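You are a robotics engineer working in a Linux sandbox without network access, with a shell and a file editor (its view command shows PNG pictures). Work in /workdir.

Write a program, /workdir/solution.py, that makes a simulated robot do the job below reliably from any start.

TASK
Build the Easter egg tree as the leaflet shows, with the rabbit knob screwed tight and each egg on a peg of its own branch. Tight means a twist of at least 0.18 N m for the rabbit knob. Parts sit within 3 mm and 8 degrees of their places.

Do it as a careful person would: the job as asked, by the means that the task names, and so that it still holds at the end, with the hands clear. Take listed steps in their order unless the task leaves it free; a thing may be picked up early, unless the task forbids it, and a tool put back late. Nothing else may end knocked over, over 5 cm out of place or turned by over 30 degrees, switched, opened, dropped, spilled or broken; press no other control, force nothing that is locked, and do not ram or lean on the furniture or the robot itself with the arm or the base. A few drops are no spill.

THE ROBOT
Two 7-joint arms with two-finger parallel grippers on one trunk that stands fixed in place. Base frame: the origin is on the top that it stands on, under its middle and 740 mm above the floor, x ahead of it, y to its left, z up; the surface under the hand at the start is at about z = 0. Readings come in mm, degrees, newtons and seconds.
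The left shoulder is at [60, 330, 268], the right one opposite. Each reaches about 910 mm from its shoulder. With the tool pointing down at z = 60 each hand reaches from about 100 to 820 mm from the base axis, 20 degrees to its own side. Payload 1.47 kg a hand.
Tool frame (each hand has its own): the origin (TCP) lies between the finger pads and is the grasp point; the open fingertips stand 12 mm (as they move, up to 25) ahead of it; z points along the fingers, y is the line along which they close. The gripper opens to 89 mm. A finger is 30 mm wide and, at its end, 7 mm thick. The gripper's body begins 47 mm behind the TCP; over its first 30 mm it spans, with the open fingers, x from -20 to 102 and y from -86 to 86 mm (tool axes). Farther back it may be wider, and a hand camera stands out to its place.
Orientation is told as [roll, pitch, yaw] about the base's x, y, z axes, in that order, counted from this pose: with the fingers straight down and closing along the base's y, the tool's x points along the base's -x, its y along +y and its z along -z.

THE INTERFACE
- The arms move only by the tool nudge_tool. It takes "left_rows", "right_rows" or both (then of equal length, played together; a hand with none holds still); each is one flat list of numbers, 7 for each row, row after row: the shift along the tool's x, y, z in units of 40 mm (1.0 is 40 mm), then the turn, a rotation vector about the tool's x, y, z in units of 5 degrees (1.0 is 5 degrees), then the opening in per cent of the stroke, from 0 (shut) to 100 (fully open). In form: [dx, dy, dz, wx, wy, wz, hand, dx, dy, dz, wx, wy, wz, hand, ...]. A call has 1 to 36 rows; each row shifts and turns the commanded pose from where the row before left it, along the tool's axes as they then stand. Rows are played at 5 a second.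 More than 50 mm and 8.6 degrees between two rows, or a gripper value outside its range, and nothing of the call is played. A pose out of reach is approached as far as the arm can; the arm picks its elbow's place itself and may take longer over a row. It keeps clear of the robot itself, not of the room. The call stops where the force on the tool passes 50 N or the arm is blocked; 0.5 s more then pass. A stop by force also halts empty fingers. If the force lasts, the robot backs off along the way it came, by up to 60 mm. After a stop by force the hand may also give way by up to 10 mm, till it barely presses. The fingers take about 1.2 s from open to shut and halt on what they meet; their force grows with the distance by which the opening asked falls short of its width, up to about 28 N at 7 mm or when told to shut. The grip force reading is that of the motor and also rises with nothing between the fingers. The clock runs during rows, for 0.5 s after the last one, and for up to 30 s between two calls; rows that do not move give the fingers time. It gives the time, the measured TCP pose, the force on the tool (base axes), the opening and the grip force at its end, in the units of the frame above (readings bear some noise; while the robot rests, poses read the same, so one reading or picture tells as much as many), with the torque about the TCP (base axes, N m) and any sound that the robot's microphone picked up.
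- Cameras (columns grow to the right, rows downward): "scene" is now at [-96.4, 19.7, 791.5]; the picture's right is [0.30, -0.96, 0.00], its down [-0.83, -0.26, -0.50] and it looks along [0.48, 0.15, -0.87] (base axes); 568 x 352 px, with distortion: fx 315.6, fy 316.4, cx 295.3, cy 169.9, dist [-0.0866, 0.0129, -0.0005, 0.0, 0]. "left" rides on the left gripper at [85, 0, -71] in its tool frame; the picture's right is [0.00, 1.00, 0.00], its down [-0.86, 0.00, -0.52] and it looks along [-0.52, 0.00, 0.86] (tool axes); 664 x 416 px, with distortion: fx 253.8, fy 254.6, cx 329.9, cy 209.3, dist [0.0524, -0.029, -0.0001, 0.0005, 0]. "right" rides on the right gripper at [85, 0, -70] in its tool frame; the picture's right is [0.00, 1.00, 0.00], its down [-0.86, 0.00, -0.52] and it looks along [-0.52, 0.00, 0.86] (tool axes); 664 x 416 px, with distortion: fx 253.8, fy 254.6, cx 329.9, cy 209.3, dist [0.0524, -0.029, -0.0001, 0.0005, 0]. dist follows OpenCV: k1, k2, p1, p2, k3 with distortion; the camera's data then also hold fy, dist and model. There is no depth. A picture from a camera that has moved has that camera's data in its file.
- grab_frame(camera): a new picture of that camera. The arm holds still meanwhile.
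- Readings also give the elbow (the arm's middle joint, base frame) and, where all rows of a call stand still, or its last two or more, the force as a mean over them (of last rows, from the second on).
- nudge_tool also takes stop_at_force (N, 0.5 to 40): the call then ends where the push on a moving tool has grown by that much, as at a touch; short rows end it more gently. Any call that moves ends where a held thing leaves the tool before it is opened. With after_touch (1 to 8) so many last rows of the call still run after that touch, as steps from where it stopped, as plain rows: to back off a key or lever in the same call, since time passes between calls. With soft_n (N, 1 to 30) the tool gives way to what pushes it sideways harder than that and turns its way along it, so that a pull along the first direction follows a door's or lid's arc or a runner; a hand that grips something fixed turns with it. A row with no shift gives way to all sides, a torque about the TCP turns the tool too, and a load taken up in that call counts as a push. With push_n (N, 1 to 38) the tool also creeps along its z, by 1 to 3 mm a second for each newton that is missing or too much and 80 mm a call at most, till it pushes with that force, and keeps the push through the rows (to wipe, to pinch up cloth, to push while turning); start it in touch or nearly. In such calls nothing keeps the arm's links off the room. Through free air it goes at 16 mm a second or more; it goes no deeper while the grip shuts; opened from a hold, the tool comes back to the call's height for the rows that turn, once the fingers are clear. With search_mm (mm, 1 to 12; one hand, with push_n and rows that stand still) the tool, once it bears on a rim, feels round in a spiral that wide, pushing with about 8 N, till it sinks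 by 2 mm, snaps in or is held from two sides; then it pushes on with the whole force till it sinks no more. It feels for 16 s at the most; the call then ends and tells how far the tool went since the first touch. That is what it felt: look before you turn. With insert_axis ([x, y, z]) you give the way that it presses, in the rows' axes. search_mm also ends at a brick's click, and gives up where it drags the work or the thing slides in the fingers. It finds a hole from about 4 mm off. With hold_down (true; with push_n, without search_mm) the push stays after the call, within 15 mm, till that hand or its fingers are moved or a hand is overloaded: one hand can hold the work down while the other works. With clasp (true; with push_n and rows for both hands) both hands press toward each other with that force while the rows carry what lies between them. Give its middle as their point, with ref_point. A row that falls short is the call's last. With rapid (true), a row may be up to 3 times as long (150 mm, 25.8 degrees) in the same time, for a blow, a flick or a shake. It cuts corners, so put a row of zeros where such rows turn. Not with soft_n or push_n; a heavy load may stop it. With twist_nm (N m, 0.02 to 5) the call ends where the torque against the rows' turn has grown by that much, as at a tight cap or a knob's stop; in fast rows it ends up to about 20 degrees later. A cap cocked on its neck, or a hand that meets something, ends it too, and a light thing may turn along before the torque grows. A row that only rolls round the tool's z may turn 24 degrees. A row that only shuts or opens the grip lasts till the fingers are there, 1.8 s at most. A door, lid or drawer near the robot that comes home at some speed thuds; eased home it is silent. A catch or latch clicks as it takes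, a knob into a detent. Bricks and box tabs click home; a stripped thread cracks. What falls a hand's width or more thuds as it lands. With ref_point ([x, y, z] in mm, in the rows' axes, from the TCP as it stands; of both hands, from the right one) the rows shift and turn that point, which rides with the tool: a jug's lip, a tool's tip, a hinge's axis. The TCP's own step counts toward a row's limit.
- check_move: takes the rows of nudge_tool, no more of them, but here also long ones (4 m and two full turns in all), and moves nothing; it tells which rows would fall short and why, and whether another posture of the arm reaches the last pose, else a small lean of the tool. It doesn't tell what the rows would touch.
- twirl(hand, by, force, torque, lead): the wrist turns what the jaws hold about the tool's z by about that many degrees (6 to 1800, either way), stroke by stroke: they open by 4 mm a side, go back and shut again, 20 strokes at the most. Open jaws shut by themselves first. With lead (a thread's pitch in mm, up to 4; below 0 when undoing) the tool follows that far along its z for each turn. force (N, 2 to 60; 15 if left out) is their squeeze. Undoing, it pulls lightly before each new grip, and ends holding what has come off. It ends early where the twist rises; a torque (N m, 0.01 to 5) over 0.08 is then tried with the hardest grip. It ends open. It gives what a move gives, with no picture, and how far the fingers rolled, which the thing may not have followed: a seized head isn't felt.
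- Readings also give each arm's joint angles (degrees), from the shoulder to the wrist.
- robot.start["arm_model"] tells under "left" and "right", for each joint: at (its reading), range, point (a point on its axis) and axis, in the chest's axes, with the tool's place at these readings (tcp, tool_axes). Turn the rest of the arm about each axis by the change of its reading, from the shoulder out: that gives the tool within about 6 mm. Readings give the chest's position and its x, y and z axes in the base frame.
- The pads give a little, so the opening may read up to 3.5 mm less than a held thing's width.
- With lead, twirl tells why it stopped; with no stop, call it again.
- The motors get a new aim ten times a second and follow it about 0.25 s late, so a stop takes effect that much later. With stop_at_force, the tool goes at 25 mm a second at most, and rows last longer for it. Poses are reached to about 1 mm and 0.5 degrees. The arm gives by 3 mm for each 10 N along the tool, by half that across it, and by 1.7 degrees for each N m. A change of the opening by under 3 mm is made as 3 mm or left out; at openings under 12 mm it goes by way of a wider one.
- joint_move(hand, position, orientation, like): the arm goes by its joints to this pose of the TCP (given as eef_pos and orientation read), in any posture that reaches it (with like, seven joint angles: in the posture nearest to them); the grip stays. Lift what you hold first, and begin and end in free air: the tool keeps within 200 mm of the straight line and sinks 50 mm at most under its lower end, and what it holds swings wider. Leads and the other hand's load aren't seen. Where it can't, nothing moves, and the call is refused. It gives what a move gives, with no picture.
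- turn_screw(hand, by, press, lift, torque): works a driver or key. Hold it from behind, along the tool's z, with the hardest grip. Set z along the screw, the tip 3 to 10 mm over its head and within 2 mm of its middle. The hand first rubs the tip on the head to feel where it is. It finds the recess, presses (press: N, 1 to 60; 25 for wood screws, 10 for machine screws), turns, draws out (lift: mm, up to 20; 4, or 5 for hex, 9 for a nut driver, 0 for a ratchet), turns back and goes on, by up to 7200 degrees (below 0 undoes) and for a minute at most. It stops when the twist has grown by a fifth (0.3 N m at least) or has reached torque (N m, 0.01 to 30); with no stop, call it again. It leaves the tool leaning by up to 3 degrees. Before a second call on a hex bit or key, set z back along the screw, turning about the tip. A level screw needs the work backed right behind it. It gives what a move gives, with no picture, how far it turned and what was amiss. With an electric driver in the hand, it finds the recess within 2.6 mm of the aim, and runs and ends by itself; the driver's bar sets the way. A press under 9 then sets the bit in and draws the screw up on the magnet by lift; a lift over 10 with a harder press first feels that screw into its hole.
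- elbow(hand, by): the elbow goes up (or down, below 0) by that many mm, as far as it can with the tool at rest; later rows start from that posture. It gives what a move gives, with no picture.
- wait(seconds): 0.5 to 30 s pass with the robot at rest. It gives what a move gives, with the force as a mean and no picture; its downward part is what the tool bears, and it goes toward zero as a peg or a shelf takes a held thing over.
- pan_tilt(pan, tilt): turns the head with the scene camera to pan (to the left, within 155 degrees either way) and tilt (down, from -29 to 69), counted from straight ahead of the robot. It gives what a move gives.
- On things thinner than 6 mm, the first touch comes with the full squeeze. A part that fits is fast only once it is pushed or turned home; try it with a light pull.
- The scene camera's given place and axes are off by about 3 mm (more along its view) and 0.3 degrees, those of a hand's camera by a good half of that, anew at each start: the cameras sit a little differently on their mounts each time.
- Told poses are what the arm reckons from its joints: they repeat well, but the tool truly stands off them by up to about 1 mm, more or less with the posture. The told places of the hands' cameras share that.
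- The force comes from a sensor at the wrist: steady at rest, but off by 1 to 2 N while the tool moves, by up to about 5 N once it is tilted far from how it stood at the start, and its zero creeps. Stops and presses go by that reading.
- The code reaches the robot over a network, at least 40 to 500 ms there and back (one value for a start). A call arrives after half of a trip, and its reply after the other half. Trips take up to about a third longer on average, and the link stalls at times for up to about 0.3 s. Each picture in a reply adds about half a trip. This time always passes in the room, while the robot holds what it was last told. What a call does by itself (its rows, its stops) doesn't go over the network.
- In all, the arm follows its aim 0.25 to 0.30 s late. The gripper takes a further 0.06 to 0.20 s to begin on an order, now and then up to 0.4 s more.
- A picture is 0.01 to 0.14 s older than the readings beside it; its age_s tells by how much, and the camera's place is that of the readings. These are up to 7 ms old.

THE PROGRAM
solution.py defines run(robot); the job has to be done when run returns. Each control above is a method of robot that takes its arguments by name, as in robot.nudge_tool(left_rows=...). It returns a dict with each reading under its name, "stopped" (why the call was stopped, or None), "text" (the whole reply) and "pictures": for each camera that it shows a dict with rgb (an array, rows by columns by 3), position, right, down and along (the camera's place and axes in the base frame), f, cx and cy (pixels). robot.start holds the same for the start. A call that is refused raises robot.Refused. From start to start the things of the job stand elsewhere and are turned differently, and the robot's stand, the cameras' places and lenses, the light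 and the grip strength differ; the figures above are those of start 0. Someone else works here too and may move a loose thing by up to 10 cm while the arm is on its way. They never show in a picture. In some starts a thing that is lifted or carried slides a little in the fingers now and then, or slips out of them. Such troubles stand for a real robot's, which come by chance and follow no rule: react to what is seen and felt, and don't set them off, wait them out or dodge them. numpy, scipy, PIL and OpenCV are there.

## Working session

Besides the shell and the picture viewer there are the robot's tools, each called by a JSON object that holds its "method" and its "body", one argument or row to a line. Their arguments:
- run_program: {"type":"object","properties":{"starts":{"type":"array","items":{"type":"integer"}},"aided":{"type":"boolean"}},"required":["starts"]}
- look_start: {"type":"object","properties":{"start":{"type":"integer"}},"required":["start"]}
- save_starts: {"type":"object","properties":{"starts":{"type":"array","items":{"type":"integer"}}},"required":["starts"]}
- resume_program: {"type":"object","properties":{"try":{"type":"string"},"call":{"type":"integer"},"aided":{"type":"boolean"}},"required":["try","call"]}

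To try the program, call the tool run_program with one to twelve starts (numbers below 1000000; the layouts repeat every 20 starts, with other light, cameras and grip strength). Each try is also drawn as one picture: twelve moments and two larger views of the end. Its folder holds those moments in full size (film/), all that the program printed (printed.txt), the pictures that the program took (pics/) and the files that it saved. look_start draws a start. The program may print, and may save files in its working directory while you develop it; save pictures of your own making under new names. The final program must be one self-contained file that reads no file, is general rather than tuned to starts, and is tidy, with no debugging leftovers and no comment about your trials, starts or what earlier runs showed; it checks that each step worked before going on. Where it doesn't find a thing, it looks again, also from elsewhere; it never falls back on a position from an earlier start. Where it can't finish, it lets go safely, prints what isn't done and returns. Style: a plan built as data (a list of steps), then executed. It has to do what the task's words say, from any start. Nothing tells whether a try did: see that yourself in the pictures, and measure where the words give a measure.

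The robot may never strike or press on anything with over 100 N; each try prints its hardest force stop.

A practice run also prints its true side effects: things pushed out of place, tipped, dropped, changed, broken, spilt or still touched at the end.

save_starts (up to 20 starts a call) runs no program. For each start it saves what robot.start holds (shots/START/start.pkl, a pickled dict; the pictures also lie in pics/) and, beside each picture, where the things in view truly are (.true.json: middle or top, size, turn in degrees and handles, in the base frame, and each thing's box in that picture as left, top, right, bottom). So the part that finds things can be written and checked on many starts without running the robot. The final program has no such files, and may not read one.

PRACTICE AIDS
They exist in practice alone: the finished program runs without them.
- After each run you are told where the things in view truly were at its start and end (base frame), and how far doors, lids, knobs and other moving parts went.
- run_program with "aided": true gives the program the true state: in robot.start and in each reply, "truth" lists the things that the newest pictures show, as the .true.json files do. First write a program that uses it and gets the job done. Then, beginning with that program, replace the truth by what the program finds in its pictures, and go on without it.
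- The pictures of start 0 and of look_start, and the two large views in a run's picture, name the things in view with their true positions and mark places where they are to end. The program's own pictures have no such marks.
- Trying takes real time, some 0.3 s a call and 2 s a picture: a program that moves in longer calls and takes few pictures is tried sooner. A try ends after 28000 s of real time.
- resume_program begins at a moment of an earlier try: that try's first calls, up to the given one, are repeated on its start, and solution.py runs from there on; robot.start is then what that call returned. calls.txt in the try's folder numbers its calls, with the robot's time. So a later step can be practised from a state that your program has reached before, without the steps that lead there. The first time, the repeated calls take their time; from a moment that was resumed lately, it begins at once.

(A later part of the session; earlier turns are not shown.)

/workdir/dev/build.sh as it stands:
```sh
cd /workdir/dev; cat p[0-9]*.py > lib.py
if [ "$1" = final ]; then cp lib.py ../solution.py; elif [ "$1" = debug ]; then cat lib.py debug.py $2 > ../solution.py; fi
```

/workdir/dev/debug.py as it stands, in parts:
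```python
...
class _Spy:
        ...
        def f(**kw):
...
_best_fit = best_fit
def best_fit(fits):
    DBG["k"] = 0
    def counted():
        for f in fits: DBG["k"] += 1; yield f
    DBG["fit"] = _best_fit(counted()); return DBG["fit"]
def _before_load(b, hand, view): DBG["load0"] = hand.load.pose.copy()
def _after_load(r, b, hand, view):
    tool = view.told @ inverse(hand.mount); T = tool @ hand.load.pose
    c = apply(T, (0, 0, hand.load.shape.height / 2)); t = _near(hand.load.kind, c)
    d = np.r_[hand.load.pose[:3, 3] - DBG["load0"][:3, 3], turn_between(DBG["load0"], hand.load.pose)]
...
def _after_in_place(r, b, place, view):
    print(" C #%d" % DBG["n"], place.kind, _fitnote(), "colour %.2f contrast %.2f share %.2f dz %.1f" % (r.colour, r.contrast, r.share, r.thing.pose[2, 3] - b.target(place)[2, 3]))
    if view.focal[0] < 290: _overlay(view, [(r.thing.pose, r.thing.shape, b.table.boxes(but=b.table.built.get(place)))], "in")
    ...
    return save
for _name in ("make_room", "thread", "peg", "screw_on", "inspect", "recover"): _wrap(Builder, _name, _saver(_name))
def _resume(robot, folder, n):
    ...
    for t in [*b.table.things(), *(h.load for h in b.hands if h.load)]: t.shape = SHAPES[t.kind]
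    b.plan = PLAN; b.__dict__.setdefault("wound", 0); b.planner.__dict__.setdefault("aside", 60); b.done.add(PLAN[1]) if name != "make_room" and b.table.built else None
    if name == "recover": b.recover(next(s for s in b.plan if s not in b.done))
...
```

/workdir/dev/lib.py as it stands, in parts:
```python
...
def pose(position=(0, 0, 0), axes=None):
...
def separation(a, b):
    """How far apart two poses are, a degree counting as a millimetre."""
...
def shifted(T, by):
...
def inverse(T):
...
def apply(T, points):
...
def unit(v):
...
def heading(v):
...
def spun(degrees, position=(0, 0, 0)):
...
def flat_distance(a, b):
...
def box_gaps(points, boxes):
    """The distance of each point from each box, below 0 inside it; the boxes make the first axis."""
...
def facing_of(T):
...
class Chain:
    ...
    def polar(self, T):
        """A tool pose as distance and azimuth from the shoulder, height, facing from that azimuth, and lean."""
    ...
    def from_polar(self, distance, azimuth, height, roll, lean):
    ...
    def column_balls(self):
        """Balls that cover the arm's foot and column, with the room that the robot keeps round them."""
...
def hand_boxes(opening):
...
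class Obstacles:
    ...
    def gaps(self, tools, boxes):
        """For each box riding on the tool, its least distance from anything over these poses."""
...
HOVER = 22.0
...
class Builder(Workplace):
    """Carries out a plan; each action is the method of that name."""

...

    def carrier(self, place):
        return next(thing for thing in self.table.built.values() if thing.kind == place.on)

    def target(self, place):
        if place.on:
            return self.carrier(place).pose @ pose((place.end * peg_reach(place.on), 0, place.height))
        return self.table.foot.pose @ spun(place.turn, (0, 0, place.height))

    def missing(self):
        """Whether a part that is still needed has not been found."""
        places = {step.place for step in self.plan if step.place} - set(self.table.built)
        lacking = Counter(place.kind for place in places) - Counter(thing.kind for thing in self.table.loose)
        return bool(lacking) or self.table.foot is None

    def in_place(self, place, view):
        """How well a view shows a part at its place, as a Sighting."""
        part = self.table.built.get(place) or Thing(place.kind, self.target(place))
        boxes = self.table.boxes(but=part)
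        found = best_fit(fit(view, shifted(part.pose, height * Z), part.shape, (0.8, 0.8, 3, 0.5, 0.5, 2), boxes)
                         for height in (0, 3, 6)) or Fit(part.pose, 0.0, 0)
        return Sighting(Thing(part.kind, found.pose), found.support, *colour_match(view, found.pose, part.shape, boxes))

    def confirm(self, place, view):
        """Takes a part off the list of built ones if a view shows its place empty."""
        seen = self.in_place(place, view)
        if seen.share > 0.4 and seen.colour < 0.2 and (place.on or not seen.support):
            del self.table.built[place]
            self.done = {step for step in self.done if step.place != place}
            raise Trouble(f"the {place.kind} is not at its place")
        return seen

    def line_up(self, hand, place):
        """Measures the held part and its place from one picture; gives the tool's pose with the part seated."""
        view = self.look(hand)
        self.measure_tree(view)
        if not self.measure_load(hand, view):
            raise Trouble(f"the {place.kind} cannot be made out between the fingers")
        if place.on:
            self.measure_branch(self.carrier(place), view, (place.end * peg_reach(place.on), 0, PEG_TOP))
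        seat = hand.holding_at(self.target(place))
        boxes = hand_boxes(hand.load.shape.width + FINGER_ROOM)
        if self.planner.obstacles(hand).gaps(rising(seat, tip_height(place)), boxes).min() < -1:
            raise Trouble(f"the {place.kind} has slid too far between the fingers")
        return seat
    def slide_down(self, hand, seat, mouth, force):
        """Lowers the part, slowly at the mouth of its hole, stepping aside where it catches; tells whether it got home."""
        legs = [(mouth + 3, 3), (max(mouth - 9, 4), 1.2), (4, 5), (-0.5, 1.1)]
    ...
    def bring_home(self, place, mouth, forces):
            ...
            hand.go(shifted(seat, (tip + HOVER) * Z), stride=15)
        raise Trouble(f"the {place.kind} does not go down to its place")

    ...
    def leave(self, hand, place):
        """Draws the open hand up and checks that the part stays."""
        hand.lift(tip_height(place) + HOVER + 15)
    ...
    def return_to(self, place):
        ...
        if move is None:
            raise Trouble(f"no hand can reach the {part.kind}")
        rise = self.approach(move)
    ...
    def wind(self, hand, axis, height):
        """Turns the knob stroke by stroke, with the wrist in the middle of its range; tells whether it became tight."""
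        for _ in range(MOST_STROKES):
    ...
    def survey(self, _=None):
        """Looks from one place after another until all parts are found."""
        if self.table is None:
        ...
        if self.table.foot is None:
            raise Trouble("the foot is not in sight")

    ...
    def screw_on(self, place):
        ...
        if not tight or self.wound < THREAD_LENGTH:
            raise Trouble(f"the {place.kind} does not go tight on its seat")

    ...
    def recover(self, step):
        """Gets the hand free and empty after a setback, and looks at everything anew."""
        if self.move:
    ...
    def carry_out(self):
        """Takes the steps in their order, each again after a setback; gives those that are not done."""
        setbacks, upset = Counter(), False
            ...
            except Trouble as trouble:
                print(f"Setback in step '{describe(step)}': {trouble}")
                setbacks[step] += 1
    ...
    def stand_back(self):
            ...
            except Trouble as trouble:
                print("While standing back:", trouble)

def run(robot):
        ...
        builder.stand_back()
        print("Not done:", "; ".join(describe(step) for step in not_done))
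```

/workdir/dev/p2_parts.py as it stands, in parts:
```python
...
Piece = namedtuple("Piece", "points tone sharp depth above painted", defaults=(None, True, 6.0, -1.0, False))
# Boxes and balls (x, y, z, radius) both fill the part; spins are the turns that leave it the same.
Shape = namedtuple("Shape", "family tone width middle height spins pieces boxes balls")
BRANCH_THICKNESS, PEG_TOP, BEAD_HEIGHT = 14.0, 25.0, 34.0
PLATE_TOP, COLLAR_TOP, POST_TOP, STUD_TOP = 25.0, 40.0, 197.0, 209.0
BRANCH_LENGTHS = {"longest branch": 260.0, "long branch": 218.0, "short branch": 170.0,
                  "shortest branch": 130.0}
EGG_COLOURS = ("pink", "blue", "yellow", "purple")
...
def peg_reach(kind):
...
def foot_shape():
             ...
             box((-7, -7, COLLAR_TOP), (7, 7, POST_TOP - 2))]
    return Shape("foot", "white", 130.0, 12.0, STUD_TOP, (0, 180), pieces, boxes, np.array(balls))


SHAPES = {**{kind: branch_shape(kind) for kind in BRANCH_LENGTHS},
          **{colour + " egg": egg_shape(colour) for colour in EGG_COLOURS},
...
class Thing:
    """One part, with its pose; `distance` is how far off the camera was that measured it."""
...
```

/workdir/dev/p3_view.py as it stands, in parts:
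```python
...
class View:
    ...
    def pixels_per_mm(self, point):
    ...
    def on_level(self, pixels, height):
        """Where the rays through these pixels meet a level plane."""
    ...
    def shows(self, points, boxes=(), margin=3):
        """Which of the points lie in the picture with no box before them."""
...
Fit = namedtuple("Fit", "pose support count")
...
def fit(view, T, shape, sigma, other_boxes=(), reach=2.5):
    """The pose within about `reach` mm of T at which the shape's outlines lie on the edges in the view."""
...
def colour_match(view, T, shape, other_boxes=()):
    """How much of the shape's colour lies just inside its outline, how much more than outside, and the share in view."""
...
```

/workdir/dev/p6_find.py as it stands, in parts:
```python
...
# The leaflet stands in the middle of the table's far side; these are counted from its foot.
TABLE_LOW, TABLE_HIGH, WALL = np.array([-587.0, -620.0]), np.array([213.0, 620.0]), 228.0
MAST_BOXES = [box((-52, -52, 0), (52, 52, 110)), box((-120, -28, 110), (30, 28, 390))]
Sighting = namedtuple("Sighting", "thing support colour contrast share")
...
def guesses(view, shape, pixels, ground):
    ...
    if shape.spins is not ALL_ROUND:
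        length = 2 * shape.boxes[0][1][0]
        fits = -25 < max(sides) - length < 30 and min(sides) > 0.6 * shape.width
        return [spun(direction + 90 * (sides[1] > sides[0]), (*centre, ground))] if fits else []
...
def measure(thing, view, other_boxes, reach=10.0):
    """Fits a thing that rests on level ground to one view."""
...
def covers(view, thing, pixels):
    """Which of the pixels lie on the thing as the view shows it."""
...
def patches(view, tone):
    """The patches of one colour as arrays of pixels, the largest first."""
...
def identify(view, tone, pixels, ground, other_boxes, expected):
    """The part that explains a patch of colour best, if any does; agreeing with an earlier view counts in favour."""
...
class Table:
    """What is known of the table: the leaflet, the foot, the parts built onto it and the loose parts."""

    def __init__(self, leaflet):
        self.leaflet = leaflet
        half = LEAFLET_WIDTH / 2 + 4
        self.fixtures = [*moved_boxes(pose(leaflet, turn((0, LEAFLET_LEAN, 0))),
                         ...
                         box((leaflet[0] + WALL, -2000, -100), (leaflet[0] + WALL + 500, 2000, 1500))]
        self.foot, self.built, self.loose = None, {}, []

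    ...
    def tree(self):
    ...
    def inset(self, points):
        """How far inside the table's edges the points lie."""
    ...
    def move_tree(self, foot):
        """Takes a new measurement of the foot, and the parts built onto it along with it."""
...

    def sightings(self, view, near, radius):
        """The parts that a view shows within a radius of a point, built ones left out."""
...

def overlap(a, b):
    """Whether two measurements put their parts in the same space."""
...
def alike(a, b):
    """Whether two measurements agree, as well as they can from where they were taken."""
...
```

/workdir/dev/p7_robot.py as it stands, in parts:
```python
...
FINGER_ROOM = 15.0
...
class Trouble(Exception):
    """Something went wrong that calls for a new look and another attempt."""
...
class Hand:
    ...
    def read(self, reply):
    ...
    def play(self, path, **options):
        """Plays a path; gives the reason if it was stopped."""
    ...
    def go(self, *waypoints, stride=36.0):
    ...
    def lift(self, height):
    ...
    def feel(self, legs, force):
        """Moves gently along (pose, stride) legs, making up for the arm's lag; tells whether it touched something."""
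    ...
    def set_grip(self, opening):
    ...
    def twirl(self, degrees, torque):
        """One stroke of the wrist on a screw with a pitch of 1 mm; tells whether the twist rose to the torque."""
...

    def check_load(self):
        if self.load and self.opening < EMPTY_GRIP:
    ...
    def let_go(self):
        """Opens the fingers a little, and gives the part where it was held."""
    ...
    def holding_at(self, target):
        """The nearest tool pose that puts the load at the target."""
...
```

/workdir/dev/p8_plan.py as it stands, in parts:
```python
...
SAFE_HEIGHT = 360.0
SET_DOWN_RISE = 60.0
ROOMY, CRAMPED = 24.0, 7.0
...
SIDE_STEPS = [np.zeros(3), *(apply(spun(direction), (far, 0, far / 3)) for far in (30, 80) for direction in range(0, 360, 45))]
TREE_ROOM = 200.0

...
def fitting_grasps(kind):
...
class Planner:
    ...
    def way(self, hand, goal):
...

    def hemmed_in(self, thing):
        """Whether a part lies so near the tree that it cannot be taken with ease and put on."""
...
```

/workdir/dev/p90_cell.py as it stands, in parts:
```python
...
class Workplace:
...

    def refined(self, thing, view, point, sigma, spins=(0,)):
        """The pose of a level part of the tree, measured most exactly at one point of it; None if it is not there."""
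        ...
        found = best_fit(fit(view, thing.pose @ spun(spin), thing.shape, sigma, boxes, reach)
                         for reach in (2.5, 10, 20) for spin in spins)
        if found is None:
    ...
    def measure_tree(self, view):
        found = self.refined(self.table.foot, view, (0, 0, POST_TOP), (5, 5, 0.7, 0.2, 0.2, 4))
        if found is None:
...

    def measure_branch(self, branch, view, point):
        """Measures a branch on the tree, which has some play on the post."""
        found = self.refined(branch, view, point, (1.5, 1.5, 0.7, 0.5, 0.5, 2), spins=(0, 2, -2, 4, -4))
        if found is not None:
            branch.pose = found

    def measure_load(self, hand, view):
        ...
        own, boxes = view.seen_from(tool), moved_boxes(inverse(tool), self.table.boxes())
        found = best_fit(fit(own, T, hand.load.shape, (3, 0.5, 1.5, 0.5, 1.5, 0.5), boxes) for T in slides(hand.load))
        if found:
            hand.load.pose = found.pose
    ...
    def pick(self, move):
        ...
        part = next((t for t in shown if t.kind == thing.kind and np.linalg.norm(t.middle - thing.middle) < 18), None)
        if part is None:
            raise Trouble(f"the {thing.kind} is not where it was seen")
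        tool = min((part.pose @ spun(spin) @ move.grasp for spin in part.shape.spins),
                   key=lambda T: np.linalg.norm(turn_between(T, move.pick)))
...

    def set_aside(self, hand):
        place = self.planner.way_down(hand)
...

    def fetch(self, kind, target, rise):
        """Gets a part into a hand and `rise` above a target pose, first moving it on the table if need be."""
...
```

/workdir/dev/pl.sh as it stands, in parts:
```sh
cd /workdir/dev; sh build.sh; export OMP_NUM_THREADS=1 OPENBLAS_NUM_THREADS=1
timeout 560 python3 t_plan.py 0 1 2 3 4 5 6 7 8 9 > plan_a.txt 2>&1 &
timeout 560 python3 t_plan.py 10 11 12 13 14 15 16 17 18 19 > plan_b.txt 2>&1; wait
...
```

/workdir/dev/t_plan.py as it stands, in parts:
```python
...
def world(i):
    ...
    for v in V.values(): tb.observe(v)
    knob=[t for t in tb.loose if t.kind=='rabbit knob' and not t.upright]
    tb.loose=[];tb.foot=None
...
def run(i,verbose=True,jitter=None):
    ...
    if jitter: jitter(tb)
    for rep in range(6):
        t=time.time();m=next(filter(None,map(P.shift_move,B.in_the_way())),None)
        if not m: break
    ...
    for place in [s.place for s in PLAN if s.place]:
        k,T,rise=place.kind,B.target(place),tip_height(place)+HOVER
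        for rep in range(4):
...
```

View /workdir/pics/z.png

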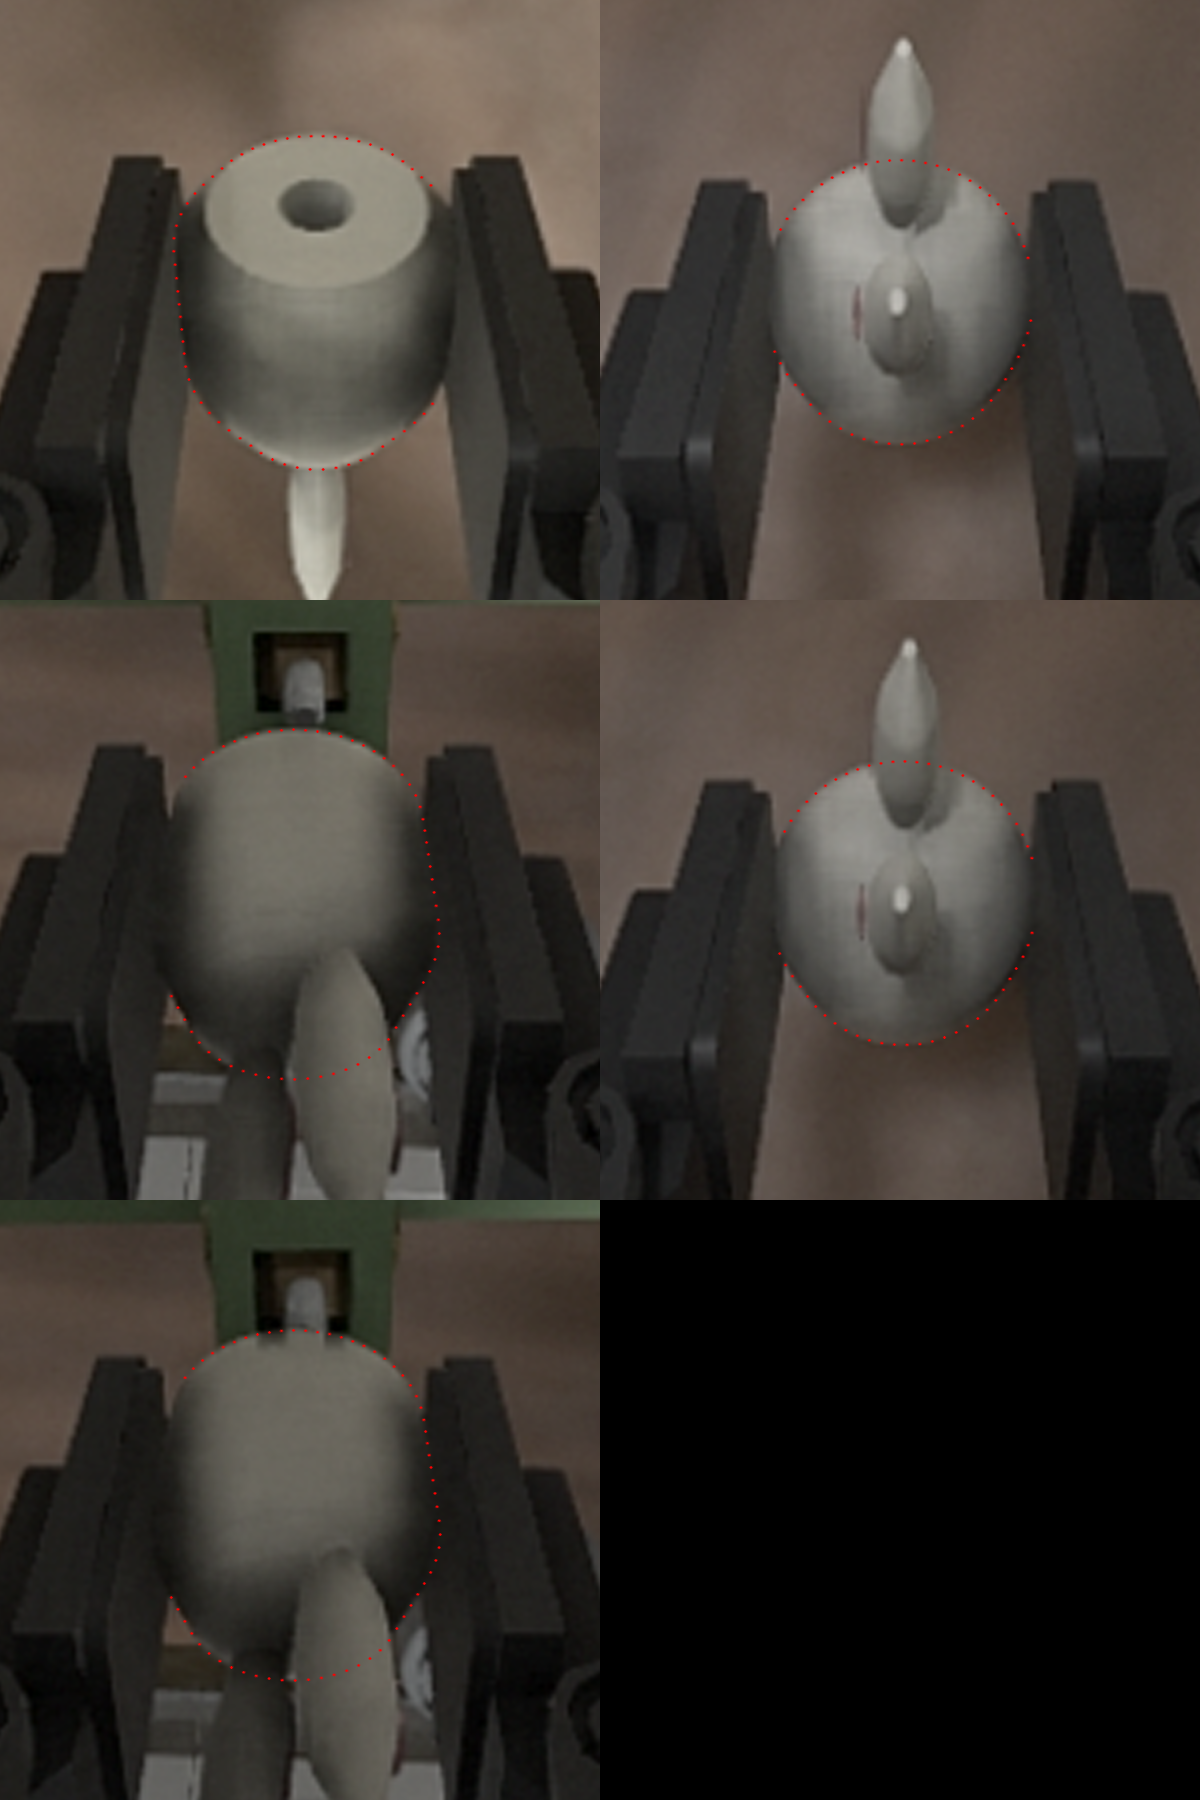

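```bash
cd /workdir/dev; mkdir -p old2; cp p[0-9]*.py old2/; python3 - <<'E'
import re
def sub(f,a,b,n=1):
    s=open(f).read(); assert s.count(a)>=1,(f,a); open(f,'w').write(s.replace(a,b) if n==0 else s.replace(a,b,n))
# ---- parts
sub('p2_parts.py','''# Boxes and balls (x, y, z, radius) both fill the part; spins are the turns that leave it the same.''',
'''# Boxes and balls (x, y, z, radius) both fill the part; `width` is where it is gripped,
# and spins are the turns that leave it the same.''')
sub('p2_parts.py','Shape("foot", "white", 130.0,','Shape("foot", "white", 14.0,')
sub('p2_parts.py','''SHAPES = {**''','''# A part's place on the tree. `height` counts from the table, or from the branch that the part
# stands `on`, at one `end` or in the middle; `turn` is a branch's direction from the foot's long side.
Place = namedtuple("Place", "kind height turn on end", defaults=(0, None, 0))


def tip_height(place):
    """How far above its place a part meets the tip of its stud or peg."""
    return (PEG_TOP if place.on else STUD_TOP) - place.height


SHAPES = {**''')
# ---- view
sub('p3_view.py','''def best_fit(fits):
    """The best of some fits, which are made one by one, the likeliest first; None if none is good."""
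    best = None
    for found in fits:
        if found.count >= 25 and found.support > (best.support + 0.04 if best else 0.55):
            best = found
            if best.support > 0.8:
                break
    return best''','''def best_fit(fits, least=0.55):
    """The best of some fits, which are made one by one, the likeliest first; None if none is good."""
    best = None
    for found in fits:
        if found.count >= 25 and found.support > (best.support + 0.03 if best else least):
            best = found
            if best.support > 0.77:
                break
    return best''')
# ---- find
sub('p6_find.py','TABLE_LOW, TABLE_HIGH, WALL = np.array([-587.0, -620.0])','TABLE_LOW, TABLE_HIGH, WALL = np.array([-560.0, -620.0])')
sub('p6_find.py','''        length = 2 * shape.boxes[0][1][0]
        fits = -25 < max(sides) - length < 30 and min(sides) > 0.6 * shape.width''','''        length, width = 2 * shape.boxes[0][1][:2]
        fits = -25 < max(sides) - length < 30 and min(sides) > 0.6 * width''')
sub('p6_find.py','''    """What is known of the table: the leaflet, the foot, the parts built onto it and the loose parts."""
''','''    """What is known of the table: the leaflet, the foot, the parts built onto it and the loose parts.

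    `ghosts` are parts that seemed to be there from afar, but were not on a closer look.
    """
''')
sub('p6_find.py','self.foot, self.built, self.loose = None, {}, []','self.foot, self.built, self.loose, self.ghosts = None, {}, [], []')
s=open('p6_find.py').read()
i=s.index('    def sightings(self'); j=s.index('def overlap(a, b)')
s=s[:i]+'''    def carrier(self, place):
        return next(thing for thing in self.built.values() if thing.kind == place.on)

    def target(self, place):
        if place.on:
            return self.carrier(place).pose @ pose((place.end * peg_reach(place.on), 0, place.height))
        return self.foot.pose @ spun(place.turn, (0, 0, place.height))

    def add(self, place):
        self.built[place] = Thing(place.kind, self.target(place))

    def forget(self, thing):
        self.loose = [other for other in self.loose if other is not thing]
        self.ghosts.append(thing)

    def explain(self, view, tone, pixels, size, found):
        """The loose part or foot that a patch of that size in square mm stands for, besides those found."""
        def cover(thing):
            return thing.shape.tone == tone and covers(view, thing, pixels[::12]).mean()

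        known = [*self.built.values(), *found]
        if any(cover(thing) > 0.6 for thing in known):
            return None
        maybe_foot = tone == "white" and size > 4000
        ground = 0.0 if maybe_foot else self.ground(view.on_level(pixels, PLATE_TOP + 12).mean(0))
        screens = [b for thing in (*known, *([] if maybe_foot else self.tree[:1])) for b in thing.boxes]
        return identify(view, tone, pixels, ground, [self.fixtures[0], *screens],
                        [thing for thing in self.loose if cover(thing) > 0.4])

    def sightings(self, view, near, radius):
        """The parts that a view shows within a radius of a point, built ones left out."""
        found = []
        for tone in (*EGG_COLOURS, "green", "white", "wood"):
            for pixels, area in patches(view, tone):
                spots = view.on_level(pixels, 18)
                free = (self.inset(spots) > 5) & view.shows(spots, self.fixtures[:1], margin=0)
                if not free.any():
                    continue
                middle = spots[free].mean(0)
                size = area * free.mean() / view.pixels_per_mm(middle) ** 2
                if size > 200 and np.linalg.norm((middle - near)[:2]) < radius:
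                    seen = self.explain(view, tone, pixels[free], size, found)
                    found += [seen.thing] if seen else []
        return [thing for thing in found
                if not any(alike(ghost, thing) and thing.distance > ghost.distance - 50 for ghost in self.ghosts)]

    def observe(self, view, near=np.zeros(3), radius=2000.0):
        """Brings the loose parts up to date from a view, and returns those that it shows."""
        shown = []
        for thing in self.sightings(view, near, radius):
            if thing.kind == "foot":
                self.foot = self.foot or thing
                if thing.distance < self.foot.distance or not alike(self.foot, thing):
                    self.move_tree(thing)
                continue
            same = [old for old in self.loose if old.shape.tone == thing.shape.tone and overlap(old, thing)]
            self.ghosts += [old for old in same if old.distance > thing.distance + 100 and not alike(old, thing)]
            if same and thing.distance > same[0].distance + 100 and alike(same[0], thing):
                thing = same[0]
            self.loose = [old for old in self.loose if old not in same] + [thing]
            shown.append(thing)
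        self.loose = [thing for thing in self.loose if not (self.foot and overlap(thing, self.foot))]
        for thing in [t for t in self.loose if t not in shown and np.linalg.norm((t.middle - near)[:2]) < radius]:
            seen = measure(thing, view, self.boxes(but=thing))
            if seen.share > 0.4 and seen.support > 0.5 and seen.contrast > 0.5:
                if seen.thing.distance < thing.distance + 100:
                    thing.pose, thing.distance = seen.thing.pose, seen.thing.distance
                shown.append(thing)
            elif seen.share > 0.5 and seen.contrast < 0.25:
                self.loose.remove(thing)
        return shown


'''+s[j:]
open('p6_find.py','w').write(s)
# ---- robot
sub('p7_robot.py','''    def check_load(self):''','''    def twist(self, degrees, torque, push):
        """Turns what lies between the fingers slowly, pressing down on it; tells whether the twist rose to the torque."""
        opening = self.grip
        self.set_grip(0)
        stopped = self.play([self.aim @ spun(max(turned, 0)) for turned in range(-4, degrees, 4)],
                            push_n=push, twist_nm=torque)
        self.aim = self.tool
        self.set_grip(opening)
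        return "torque" in (stopped or "")

    def check_load(self):''')
# ---- plan
sub('p8_plan.py','TREE_ROOM = 200.0','''TREE_ROOM, SITE_ROOM = 200.0, 80.0
# Where the hand is while it sets an egg on one of the outermost pegs, in the foot's frame.
OVER_PEGS = np.array([(115, 0, 136), (-115, 0, 136), (0, 94, 184), (0, -94, 184)])''')
s=open('p8_plan.py').read()
i=s.index('    def hemmed_in(self')
s=s[:i]+'''    def hemmed_in(self, thing, place):
        """Whether a part lies so near the tree that it cannot be taken from there to its place with ease."""
        if np.linalg.norm((thing.middle - self.table.foot.middle)[:2]) > TREE_ROOM - 20:
            return False
        move = thing.upright and self.best_move(thing, fitting_grasps(thing.kind), [self.table.target(place)],
                                                tip_height(place) + HOVER)
        return not move or move.cost > 9

    def in_the_way(self, places):
        """The loose parts that will be hemmed in by the tree when their turn comes."""
        later = copy.copy(self.table)
        later.built = dict(later.built)
        for k, place in enumerate(places):
            later.loose = [thing for thing in later.loose if any(thing.kind == p.kind for p in places[k:])]
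            yield from (thing for thing in later.loose
                        if thing.kind == place.kind and Planner(later, self.hands).hemmed_in(thing, place))
            later.add(place)

    def site_room(self, T):
        """The room for the hand over the outermost pegs, were the foot at this pose."""
        spots, columns = apply(T, OVER_PEGS), np.concatenate([hand.chain.column_balls() for hand in self.hands])
        return min((cdist(spots, columns[:, :3]) - columns[:, 3]).min(),
                   box_gaps(spots, [*self.table.fixtures, *MAST_BOXES]).min())

    def foot_move(self):
        """A short move that takes the foot away from a cramped site; None if there is no need or no way."""
        foot = self.table.foot
        if self.site_room(foot.pose) > SITE_ROOM:
            return None
        around = self.obstacles(but=foot)
        steps = itertools.product((0, 12, -12, 24, -24), (20, 42), range(0, 360, 30))
        ways = ([shifted(foot.pose @ spun(share * degrees), apply(spun(direction), (share * far, 0, 12)))
                 for share in (0.5, 1)] for degrees, far, direction in steps)
        sites = [shifted(way[-1], -12 * Z) for way in ways if around.gaps(way, foot.shape.boxes).min() > 8]
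        site = max([foot.pose, *sites], key=self.site_room)
        return self.best_move(foot, [grasp(foot.shape, POST_TOP - 16, 10)], [site], HOVER)


'''
s=s.replace('SET_DOWN_RISE = 60.0','SET_DOWN_RISE, HOVER = 60.0, 22.0')
open('p8_plan.py','w').write(s)
# ---- cell
sub('p90_cell.py','''        found = self.refined(self.table.foot, view, (0, 0, POST_TOP), (5, 5, 0.7, 0.2, 0.2, 4))''',
'''        found = self.refined(self.table.foot, view, (0, 0, POST_TOP), (5, 5, 0.7, 0.2, 0.2, 4), (0, 8, -8, 16, -16))''')
sub('p90_cell.py','''    def refined(self, thing, view, point, sigma, spins=(0,)):''','''    def refined(self, thing, view, point, sigma, spins):''')
sub('p90_cell.py','''                         for reach in (2.5, 10, 20) for spin in spins)''','''                         for spin in spins for reach in (2.5, 10, 20))''')
sub('p90_cell.py','''    def measure_branch(self, branch, view, point):
        """Measures a branch on the tree, which has some play on the post."""
        found = self.refined(branch, view, point, (1.5, 1.5, 0.7, 0.5, 0.5, 2), spins=(0, 2, -2, 4, -4))
        if found is not None:
            branch.pose = found
''','''    def measure_place(self, place, view):
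        """Measures the tree, and the branch that a place is on, which has some play on the post."""
        self.measure_tree(view)
        if place.on:
            branch, peg = self.table.carrier(place), (place.end * peg_reach(place.on), 0, PEG_TOP)
            found = self.refined(branch, view, peg, (1.5, 1.5, 0.7, 0.5, 0.5, 2), (0, 2, -2, 4, -4))
            if found is not None:
                branch.pose = found
''')
sub('p90_cell.py','''        found = best_fit(fit(own, T, hand.load.shape, (3, 0.5, 1.5, 0.5, 1.5, 0.5), boxes) for T in slides(hand.load))
''','''        fits = (fit(own, T, hand.load.shape, (3, 0.5, 1.5, 0.5, 1.5, 0.5), boxes) for T in slides(hand.load))
        found = best_fit((f._replace(support=f.support - 0.012 * separation(f.pose, hand.load.pose)) for f in fits), 0.42)
''')
sub('p90_cell.py','''        if part is None:
            raise Trouble(f"the {thing.kind} is not where it was seen")''','''        if part is None:
            self.table.forget(thing)
            raise Trouble(f"the {thing.kind} is not where it was seen")''')
sub('p90_cell.py','''    def set_aside(self, hand):''','''    def shift_foot(self, move):
        """Takes the foot by its post and sets it down a little way off."""
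        hand, foot, rise = move.hand, move.thing, self.approach(move)
        self.measure_tree(self.look(hand))
        tool, place = (min((T @ spun(spin) @ move.grasp for spin in foot.shape.spins), key=lambda P: separation(P, move.pick))
                       for T in (foot.pose, move.place @ inverse(move.grasp)))
        self.close_in(hand, foot, tool, rise)
        hand.set_grip(0)
        try:
            hand.go(shifted(tool, 8 * Z), shifted(place, 8 * Z), stride=4)
            hand.feel([(shifted(place, -2 * Z), 1.2)], 5)
        finally:
            self.table.move_tree(Thing("foot", spun(heading(hand.tool[:3, 1]) - 90, hand.tool[:3, 3] * (1, 1, 0))))
            hand.set_grip(foot.shape.width + FINGER_ROOM)
        hand.lift(rise)
        self.measure_tree(self.look(hand))

    def set_aside(self, hand):''')
E
cat > p91_job.py <<'E'
# ---------------------------------------------------------------- the job

# A step that is not `needed` is left out if it does not succeed.
Step = namedtuple("Step", "action place needed", defaults=(None, True))

PLAN = [
    Step("survey"),
    Step("site_foot", needed=False),
    Step("make_room", needed=False),
    Step("thread", Place("longest branch", 40)),
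    Step("thread", Place("bead", 54)),
    Step("thread", Place("long branch", 88, turn=90)),
    Step("thread", Place("bead", 102)),
    Step("thread", Place("short branch", 136)),
    Step("thread", Place("bead", 150)),
    Step("thread", Place("shortest branch", 184, turn=90)),
    Step("screw_on", Place("rabbit knob", BRANCH_THICKNESS, on="shortest branch")),
    *(Step("peg", Place(colour + " egg", BRANCH_THICKNESS, on=branch, end=end))
      for colour, branch in zip(EGG_COLOURS, BRANCH_LENGTHS) for end in (1, -1)),
    Step("inspect"),
]

MOST_SETBACKS, MOST_SHIFTS = 8, 6
SEATED = 7.0
SIDESTEPS = ((1.5, 0), (-1.5, 0), (0, 1.5), (0, -1.5), (3, 0), (-3, 0))
# The knob is wound on till it is snug, and then tightened under a push that keeps the foot from turning along.
SNUG, TIGHT, STEADYING_PUSH = 0.07, 0.27, 7
STROKE, MOST_STROKES, THREAD_LENGTH = 140, 22, 4 * 360


def describe(step):
    return " ".join([step.action.replace("_", " "), *([step.place.kind] if step.place else [])])


class Builder(Workplace):
    """Carries out a plan; each action is the method of that name."""

    def __init__(self, robot, plan):
        super().__init__(robot)
        self.plan, self.done = plan, set()
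        self.surveys = self.wound = 0

    def open_places(self):
        return [step.place for step in self.plan if step.place and step.place not in self.table.built]

    def missing(self):
        """Whether a part that is still needed has not been found."""
        lacking = Counter(place.kind for place in self.open_places()) - Counter(thing.kind for thing in self.table.loose)
        return bool(lacking) or self.table.foot is None

    def in_place(self, place, view):
        """How well a view shows a part at its place, as a Sighting."""
        part = self.table.built.get(place) or Thing(place.kind, self.table.target(place))
        boxes = self.table.boxes(but=part)
        found = best_fit(fit(view, shifted(part.pose, height * Z), part.shape, (0.8, 0.8, 3, 0.5, 0.5, 2), boxes)
                         for height in (0, 3, 6)) or Fit(part.pose, 0.0, 0)
        return Sighting(Thing(part.kind, found.pose), found.support, *colour_match(view, found.pose, part.shape, boxes))

    def confirm(self, place, view):
        """Takes a part off the list of built ones if a view shows its place empty."""
        seen = self.in_place(place, view)
        if seen.share > 0.4 and seen.colour < 0.2 and (place.end or not seen.support):
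            del self.table.built[place]
            self.done = {step for step in self.done if step.place != place}
            raise Trouble(f"the {place.kind} is not at its place")

    def line_up(self, hand, place):
        """Measures the held part and its place from one picture; gives the tool's pose with the part seated."""
        view = self.look(hand)
        self.measure_place(place, view)
        if not self.measure_load(hand, view):
            raise Trouble(f"the {place.kind} cannot be made out between the fingers")
        seat = hand.holding_at(self.table.target(place))
        boxes = hand_boxes(hand.load.shape.width + FINGER_ROOM)
        if self.planner.obstacles(hand).gaps(rising(seat, tip_height(place)), boxes).min() < -1:
            raise Trouble(f"the {place.kind} has slid too far between the fingers")
        return seat

    def slide_down(self, hand, seat, mouth, force):
        """Lowers the part, slowly at the mouth of its hole, stepping aside where it catches; tells whether it got home."""
        legs = [(mouth + 3, 3), (max(mouth - 9, 4), 1.2), (4, 5), (-0.5, 1.1)]
        sidesteps, goal = iter(SIDESTEPS), seat
        for _ in range(len(SIDESTEPS) + 1):
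            free, height = hand.force, hand.tool[2, 3] - seat[2, 3]
            hand.feel([(shifted(goal, h * Z), stride) for h, stride in legs if h < height], force)
            height, push = hand.tool[2, 3] - seat[2, 3], (hand.force - free) * (1, 1, 0)
            if height < SEATED:
                return True
            if np.linalg.norm(push) > 0.8:
                aside = (hand.tool - seat)[:3, 3] * (1, 1, 0) + unit(push) * min(1.2, np.linalg.norm(push))
            else:
                aside = apply(spun(facing_of(seat)), (*next(sidesteps, (0, 0)), 0))
            goal = shifted(seat, aside)
            hand.go(shifted(hand.aim, 3 * Z), shifted(goal, (height + 4) * Z), stride=3)
        return False

    def bring_home(self, place, mouth, forces):
        """Fetches a part, lowers it onto its post or peg and lets go; gives the hand and where it held the part."""
        tip = tip_height(place)
        hand = self.fetch(place.kind, self.table.target(place), tip + HOVER)
        for _ in range(2):
            seat = self.line_up(hand, place)
            hand.go(shifted(seat, (tip + HOVER - 4) * Z), stride=8)
            hand.feel([(shifted(seat, (tip + 5) * Z), 4)] * 2, 4)
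            lever = flat_distance(seat, self.table.target(place))
            if self.slide_down(hand, seat, mouth, float(np.clip(300 / max(lever, 1), *forces))):
                self.table.add(place)
                return hand, hand.let_go().pose
            hand.go(shifted(seat, (tip + HOVER) * Z), stride=15)
        raise Trouble(f"the {place.kind} does not go down to its place")

    def leave(self, hand, place):
        """Draws the open hand up and checks that the part stays."""
        hand.lift(tip_height(place) + HOVER + 15)
        self.confirm(place, self.look(hand))

    def put_on(self, place, mouth, forces):
        if place not in self.table.built:
            self.leave(self.bring_home(place, mouth, forces)[0], place)

    def return_to(self, place):
        """Lowers a hand round a part that stands on the tree; gives the hand and the part's pose."""
        part = self.table.built[place]
        move = self.planner.best_move(part, fitting_grasps(part.kind), [part.pose], HOVER)
        if move is None:
            raise Trouble(f"no hand can reach the {part.kind}")
        rise = self.approach(move)
        view = self.look(move.hand)
        self.measure_place(place, view)
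        part.pose = self.table.target(place)
        self.confirm(place, view)
        offset = part.pose[:3, 3] - (move.pick @ inverse(move.grasp))[:3, 3]
        self.close_in(move.hand, part, shifted(move.pick, offset + 3 * Z), rise)
        return move.hand, part.pose

    def wind(self, hand, axis, height):
        """Turns the knob stroke by stroke, with the wrist in the middle of its range; tells whether it became tight."""
        ready = hand.chain.from_polar(*hand.chain.polar(axis)[:2], height, STROKE / 2, 0)
        for _ in range(MOST_STROKES):
            hand.go(ready)
            self.wound += STROKE
            if hand.twirl(STROKE, SNUG):
                hand.go(ready)
                if hand.twist(STROKE, TIGHT, STEADYING_PUSH):
                    return True
        return False

    # ---- the actions

    def survey(self, _=None):
        """Looks from one place after another until all parts are found."""
        if self.table is None:
            self.find_table()
        self.table.observe(self.overview())
        views, self.surveys = self.viewpoints((0, 12, -12)[self.surveys % 3]), self.surveys + 1
        while self.missing() and (view := next(views, None)):
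            self.table.observe(view)
        if self.missing():
            self.table.ghosts.clear()
        if self.table.foot is None:
            raise Trouble("the foot is not in sight")

    def site_foot(self, _):
        move = self.planner.foot_move()
        if move:
            self.shift_foot(move)

    def make_room(self, _):
        for _ in range(MOST_SHIFTS):
            move = next(filter(None, map(self.planner.shift_move, self.planner.in_the_way(self.open_places()))), None)
            if move is None:
                return
            self.shift(move)

    def thread(self, place):
        self.put_on(place, POST_TOP - place.height, (4, 7))

    def peg(self, place):
        self.put_on(place, tip_height(place), (3, 3))

    def screw_on(self, place):
        if place in self.table.built:
            hand, axis = self.return_to(place)
        else:
            (hand, axis), self.wound = self.bring_home(place, tip_height(place), (3, 3)), 0
        tight = self.wind(hand, axis, (self.table.target(place) @ fitting_grasps(place.kind)[0].pose)[2, 3] + 3)
        self.leave(hand, place)
        if not tight or self.wound < THREAD_LENGTH:
            raise Trouble(f"the {place.kind} does not go tight on its seat")

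    def inspect(self, _):
        view = self.overview()
        for place in [place for place in self.table.built if place.end]:
            self.confirm(place, view)

    # ---- getting through the plan

    def recover(self, step):
        """Gets the hand free and empty after a setback, and looks at everything anew."""
        if self.move:
            hand, place = self.move.hand, step.place
            self.withdraw(hand)
            view = self.look(hand)
            if place and place not in self.table.built and not hand.load:
                seen = self.in_place(place, view)
                if seen.share > 0.4 and seen.support > 0.6 and seen.contrast > 0.4:
                    self.table.add(place)
            self.table.observe(view)
            if hand.load:
                self.set_aside(hand)
            self.planner.failed.append(self.move)
            self.move = None
        self.survey()

    def carry_out(self):
        """Takes the steps in their order, each again after a setback; gives those that are not done."""
        setbacks, upset = Counter(), False
        while (to_do := [step for step in self.plan if step not in self.done]) and setbacks[to_do[0]] <= MOST_SETBACKS:
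            step = to_do[0]
            try:
                if upset:
                    self.recover(step)
                else:
                    if step.needed or setbacks[step] < MOST_SETBACKS / 2:
                        getattr(self, step.action)(step.place)
                        print("Done:", describe(step))
                    self.done.add(step)
                    self.move = None
                upset = False
            except Trouble as trouble:
                print(f"Setback in step '{describe(step)}': {trouble}")
                setbacks[step] += 1
                upset = True
        return to_do

    def stand_back(self):
        """Sets down what is still held, straight down if there is no better way, and takes the hands away."""
        for hand, action in itertools.product(self.hands if self.table else (), ("set_aside", "lower", "park")):
            try:
                if action == "park" or hand.load:
                    self.withdraw(hand)
                    getattr(self, action)(hand)
            except Trouble as trouble:
                print("While standing back:", trouble)


def run(robot):
    builder = Builder(robot, PLAN)
    not_done = builder.carry_out()
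    if not_done:
        builder.stand_back()
        print("Not done:", "; ".join(describe(step) for step in not_done))
E
python3 - <<'E'
def sub(f,a,b,n=1):
    s=open(f).read(); assert s.count(a)>=1,(f,a); open(f,'w').write(s.replace(a,b) if n==0 else s.replace(a,b,n))
sub('p90_cell.py','''    def fetch(self, kind''','''    def lower(self, hand):
        """Takes the load straight down till it touches something, and lets go."""
        hand.feel([(shifted(hand.aim, -hand.aim[2, 3] * Z), 2.5)], 3)
        self.table.loose.append(hand.let_go())

    def fetch(self, kind''')
sub('debug.py','b.target(place)','b.table.target(place)')
sub('debug.py','''def best_fit(fits):''','''def best_fit(fits, *a):''')
sub('debug.py','_best_fit(counted())','_best_fit(counted(), *a)')
sub('debug.py','''; b.planner.__dict__.setdefault("aside", 60); b.done.add(PLAN[1]) if name != "make_room" and b.table.built else None''','')
sub('debug.py','("make_room", "thread"','("site_foot", "make_room", "thread"')
s=open('t_plan.py').read()
s=s.replace('''    for rep in range(6):
        t=time.time();m=next(filter(None,map(P.shift_move,B.in_the_way())),None)''','''    m=P.foot_move()
    if m:
        T=m.place@inverse(m.grasp);out.append(f'  SHIFT foot {tb.foot.pose[:2,3].round()} {heading(tb.foot.pose[:3,0]):.0f} room {P.site_room(tb.foot.pose):.0f} -> {T[:2,3].round()} {heading(T[:3,0]):.0f} room {P.site_room(T):.0f} {desc(m)}');tb.move_tree(Thing('foot',T))
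    for rep in range(6):
        t=time.time();m=next(filter(None,map(P.shift_move,P.in_the_way(B.open_places()))),None)''').replace('B.target(place)','tb.target(place)')
open('t_plan.py','w').write(s)
E
sh pl.sh
```

```text
start 0 13 s
  SHIFT knob [225 111] -> [255   2] r c=8.5 off=12 lean=35 roll=26>30 J3=41 6.5s
start 1 12 s
  SHIFT knob [ 305 -307] -> [180 -60] l c=1.5 off=19 lean=90 roll=118>133 3.2s
  SHIFT knob [180 -60] -> [194 -46] l c=10.3 off=-20 lean=-65 roll=-46>-65 1.1s
start 2 22 s
  SHIFT early knob [428  73] -> [505 327] l c=6.6 off=19 lean=90 roll=-97>-90 2.2s
  SHIFT shortest branch [212 419] -> [337 346] l c=12.6 off=9 lean=25 roll=62>37 J3=26 5.2s
  SHIFT knob [505 315] -> [385 298] l c=6.8 off=-18 lean=-55 roll=90>111 1.8s
start 3 23 s
  SHIFT early blue egg [414 125] -> [480 140] r c=0.2 off=0 lean=-0 roll=3>-3 12.2s
  SHIFT knob [ 465 -258] -> [ 510 -252] r c=5.2 off=-18 lean=-55 roll=12>95 1.6s
start 4 8 s
  SHIFT knob [ 355 -164] -> [ 421 -220] r c=9.1 off=-18 lean=-55 roll=-110>-77 1.3s
start 5 11 s
  SHIFT knob [ 451 -158] -> [172 -80] l c=6.0 off=-18 lean=-55 roll=-103>-90 1.3s
start 6 9 s
  SHIFT early bead [488 -24] -> [ 280 -135] l c=0.6 off=0 lean=-0 roll=2>5 0.7s
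  SHIFT knob [205 -50] -> [ 148 -110] l c=5.8 off=-18 lean=-55 roll=32>-101 2.1s
start 7 8 s
  SHIFT early bead [500 139] -> [180 165] r c=1.4 off=0 lean=-0 roll=107>104 0.8s
  SHIFT early knob [450 -53] -> [460 -91] l c=8.5 off=-20 lean=-65 roll=-3>-59 J3=43 0.4s
start 8 12 s
  SHIFT foot [262 208] 169 room 67 -> [298 187] 13 room 144 r c=0.6 off=0 lean=-0 roll=-80>-52 J3=-0
  SHIFT early knob [257  79] -> [480 -90] l c=9.8 off=-20 lean=-65 roll=-41>-45 1.0s
longest branch: l c=10.8 off=76 lean=-0 roll=166>35 0.2s
start 9 13 s
  SHIFT knob [ 227 -412] -> [318 252] l c=10.8 off=-19 lean=-60 roll=166>152 aside=135 2.8s
start 10 15 s
  SHIFT early knob [184  80] -> [475 457] l c=6.4 off=-18 lean=-55 roll=-26>-92 3.7s
start 11 12 s
  SHIFT foot [228 157] -47 room 59 -> [264 136] 109 room 121 r c=0.5 off=0 lean=-0 roll=62>43 J3=0
  SHIFT knob [ 316 -311] -> [392 303] r c=6.0 off=-18 lean=-55 roll=9>73 2.6s
start 12 14 s
  SHIFT early knob [300   0] -> [250 298] r c=6.8 off=-18 lean=-55 roll=-52>2 2.7s
  SHIFT early purple egg [ 499 -114] -> [205  40] r c=1.5 off=0 lean=-0 roll=14>6 2.0s
start 13 9 s
  SHIFT knob [  53 -203] -> [ 164 -119] l c=7.1 off=12 lean=35 roll=-82>32 2.4s
purple egg: none
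start 14 17 s
  SHIFT early knob [411 246] -> [ 367 -113] r c=8.6 off=12 lean=35 roll=-47>-50 3.3s
start 15 11 s
  SHIFT early bead [458  63] -> [405 -85] r c=0.5 off=0 lean=-0 roll=-10>-5 0.5s
  SHIFT knob [491 166] -> [455 340] l c=0.9 off=19 lean=90 roll=60>59 1.5s
  SHIFT knob [455 340] -> [455 358] l c=5.7 off=-18 lean=-55 roll=-119>-94 1.1s
start 16 14 s
  SHIFT knob [ 654 -433] -> [405 115] r c=1.9 off=19 lean=90 roll=-56>-52 2.0s
  SHIFT knob [405 115] -> [348 115] r c=4.6 off=-18 lean=-55 roll=126>123 1.5s
start 17 8 s
  SHIFT knob [236  28] -> [ 220 -176] l c=5.0 off=-18 lean=-55 roll=-29>-78 1.2s
start 18 16 s
  SHIFT knob [ 440 -381] -> [268  65] r c=4.7 off=19 lean=90 roll=-71>-62 3.9s
  SHIFT knob [280  65] -> [298 165] r c=4.6 off=-18 lean=-55 roll=117>116 1.3s
start 19 14 s
  SHIFT early knob [387 -71] -> [ 239 -370] l c=5.7 off=-18 lean=-55 roll=-56>-44 0.8s
  SHIFT knob [ 230 -385] -> [ 331 -355] l c=3.2 off=-5 lean=-15 roll=-44>-37 aside=135 5.1s
```

```bash
cd /workdir/dev; sh build.sh debug
```

```text
(no output)
```

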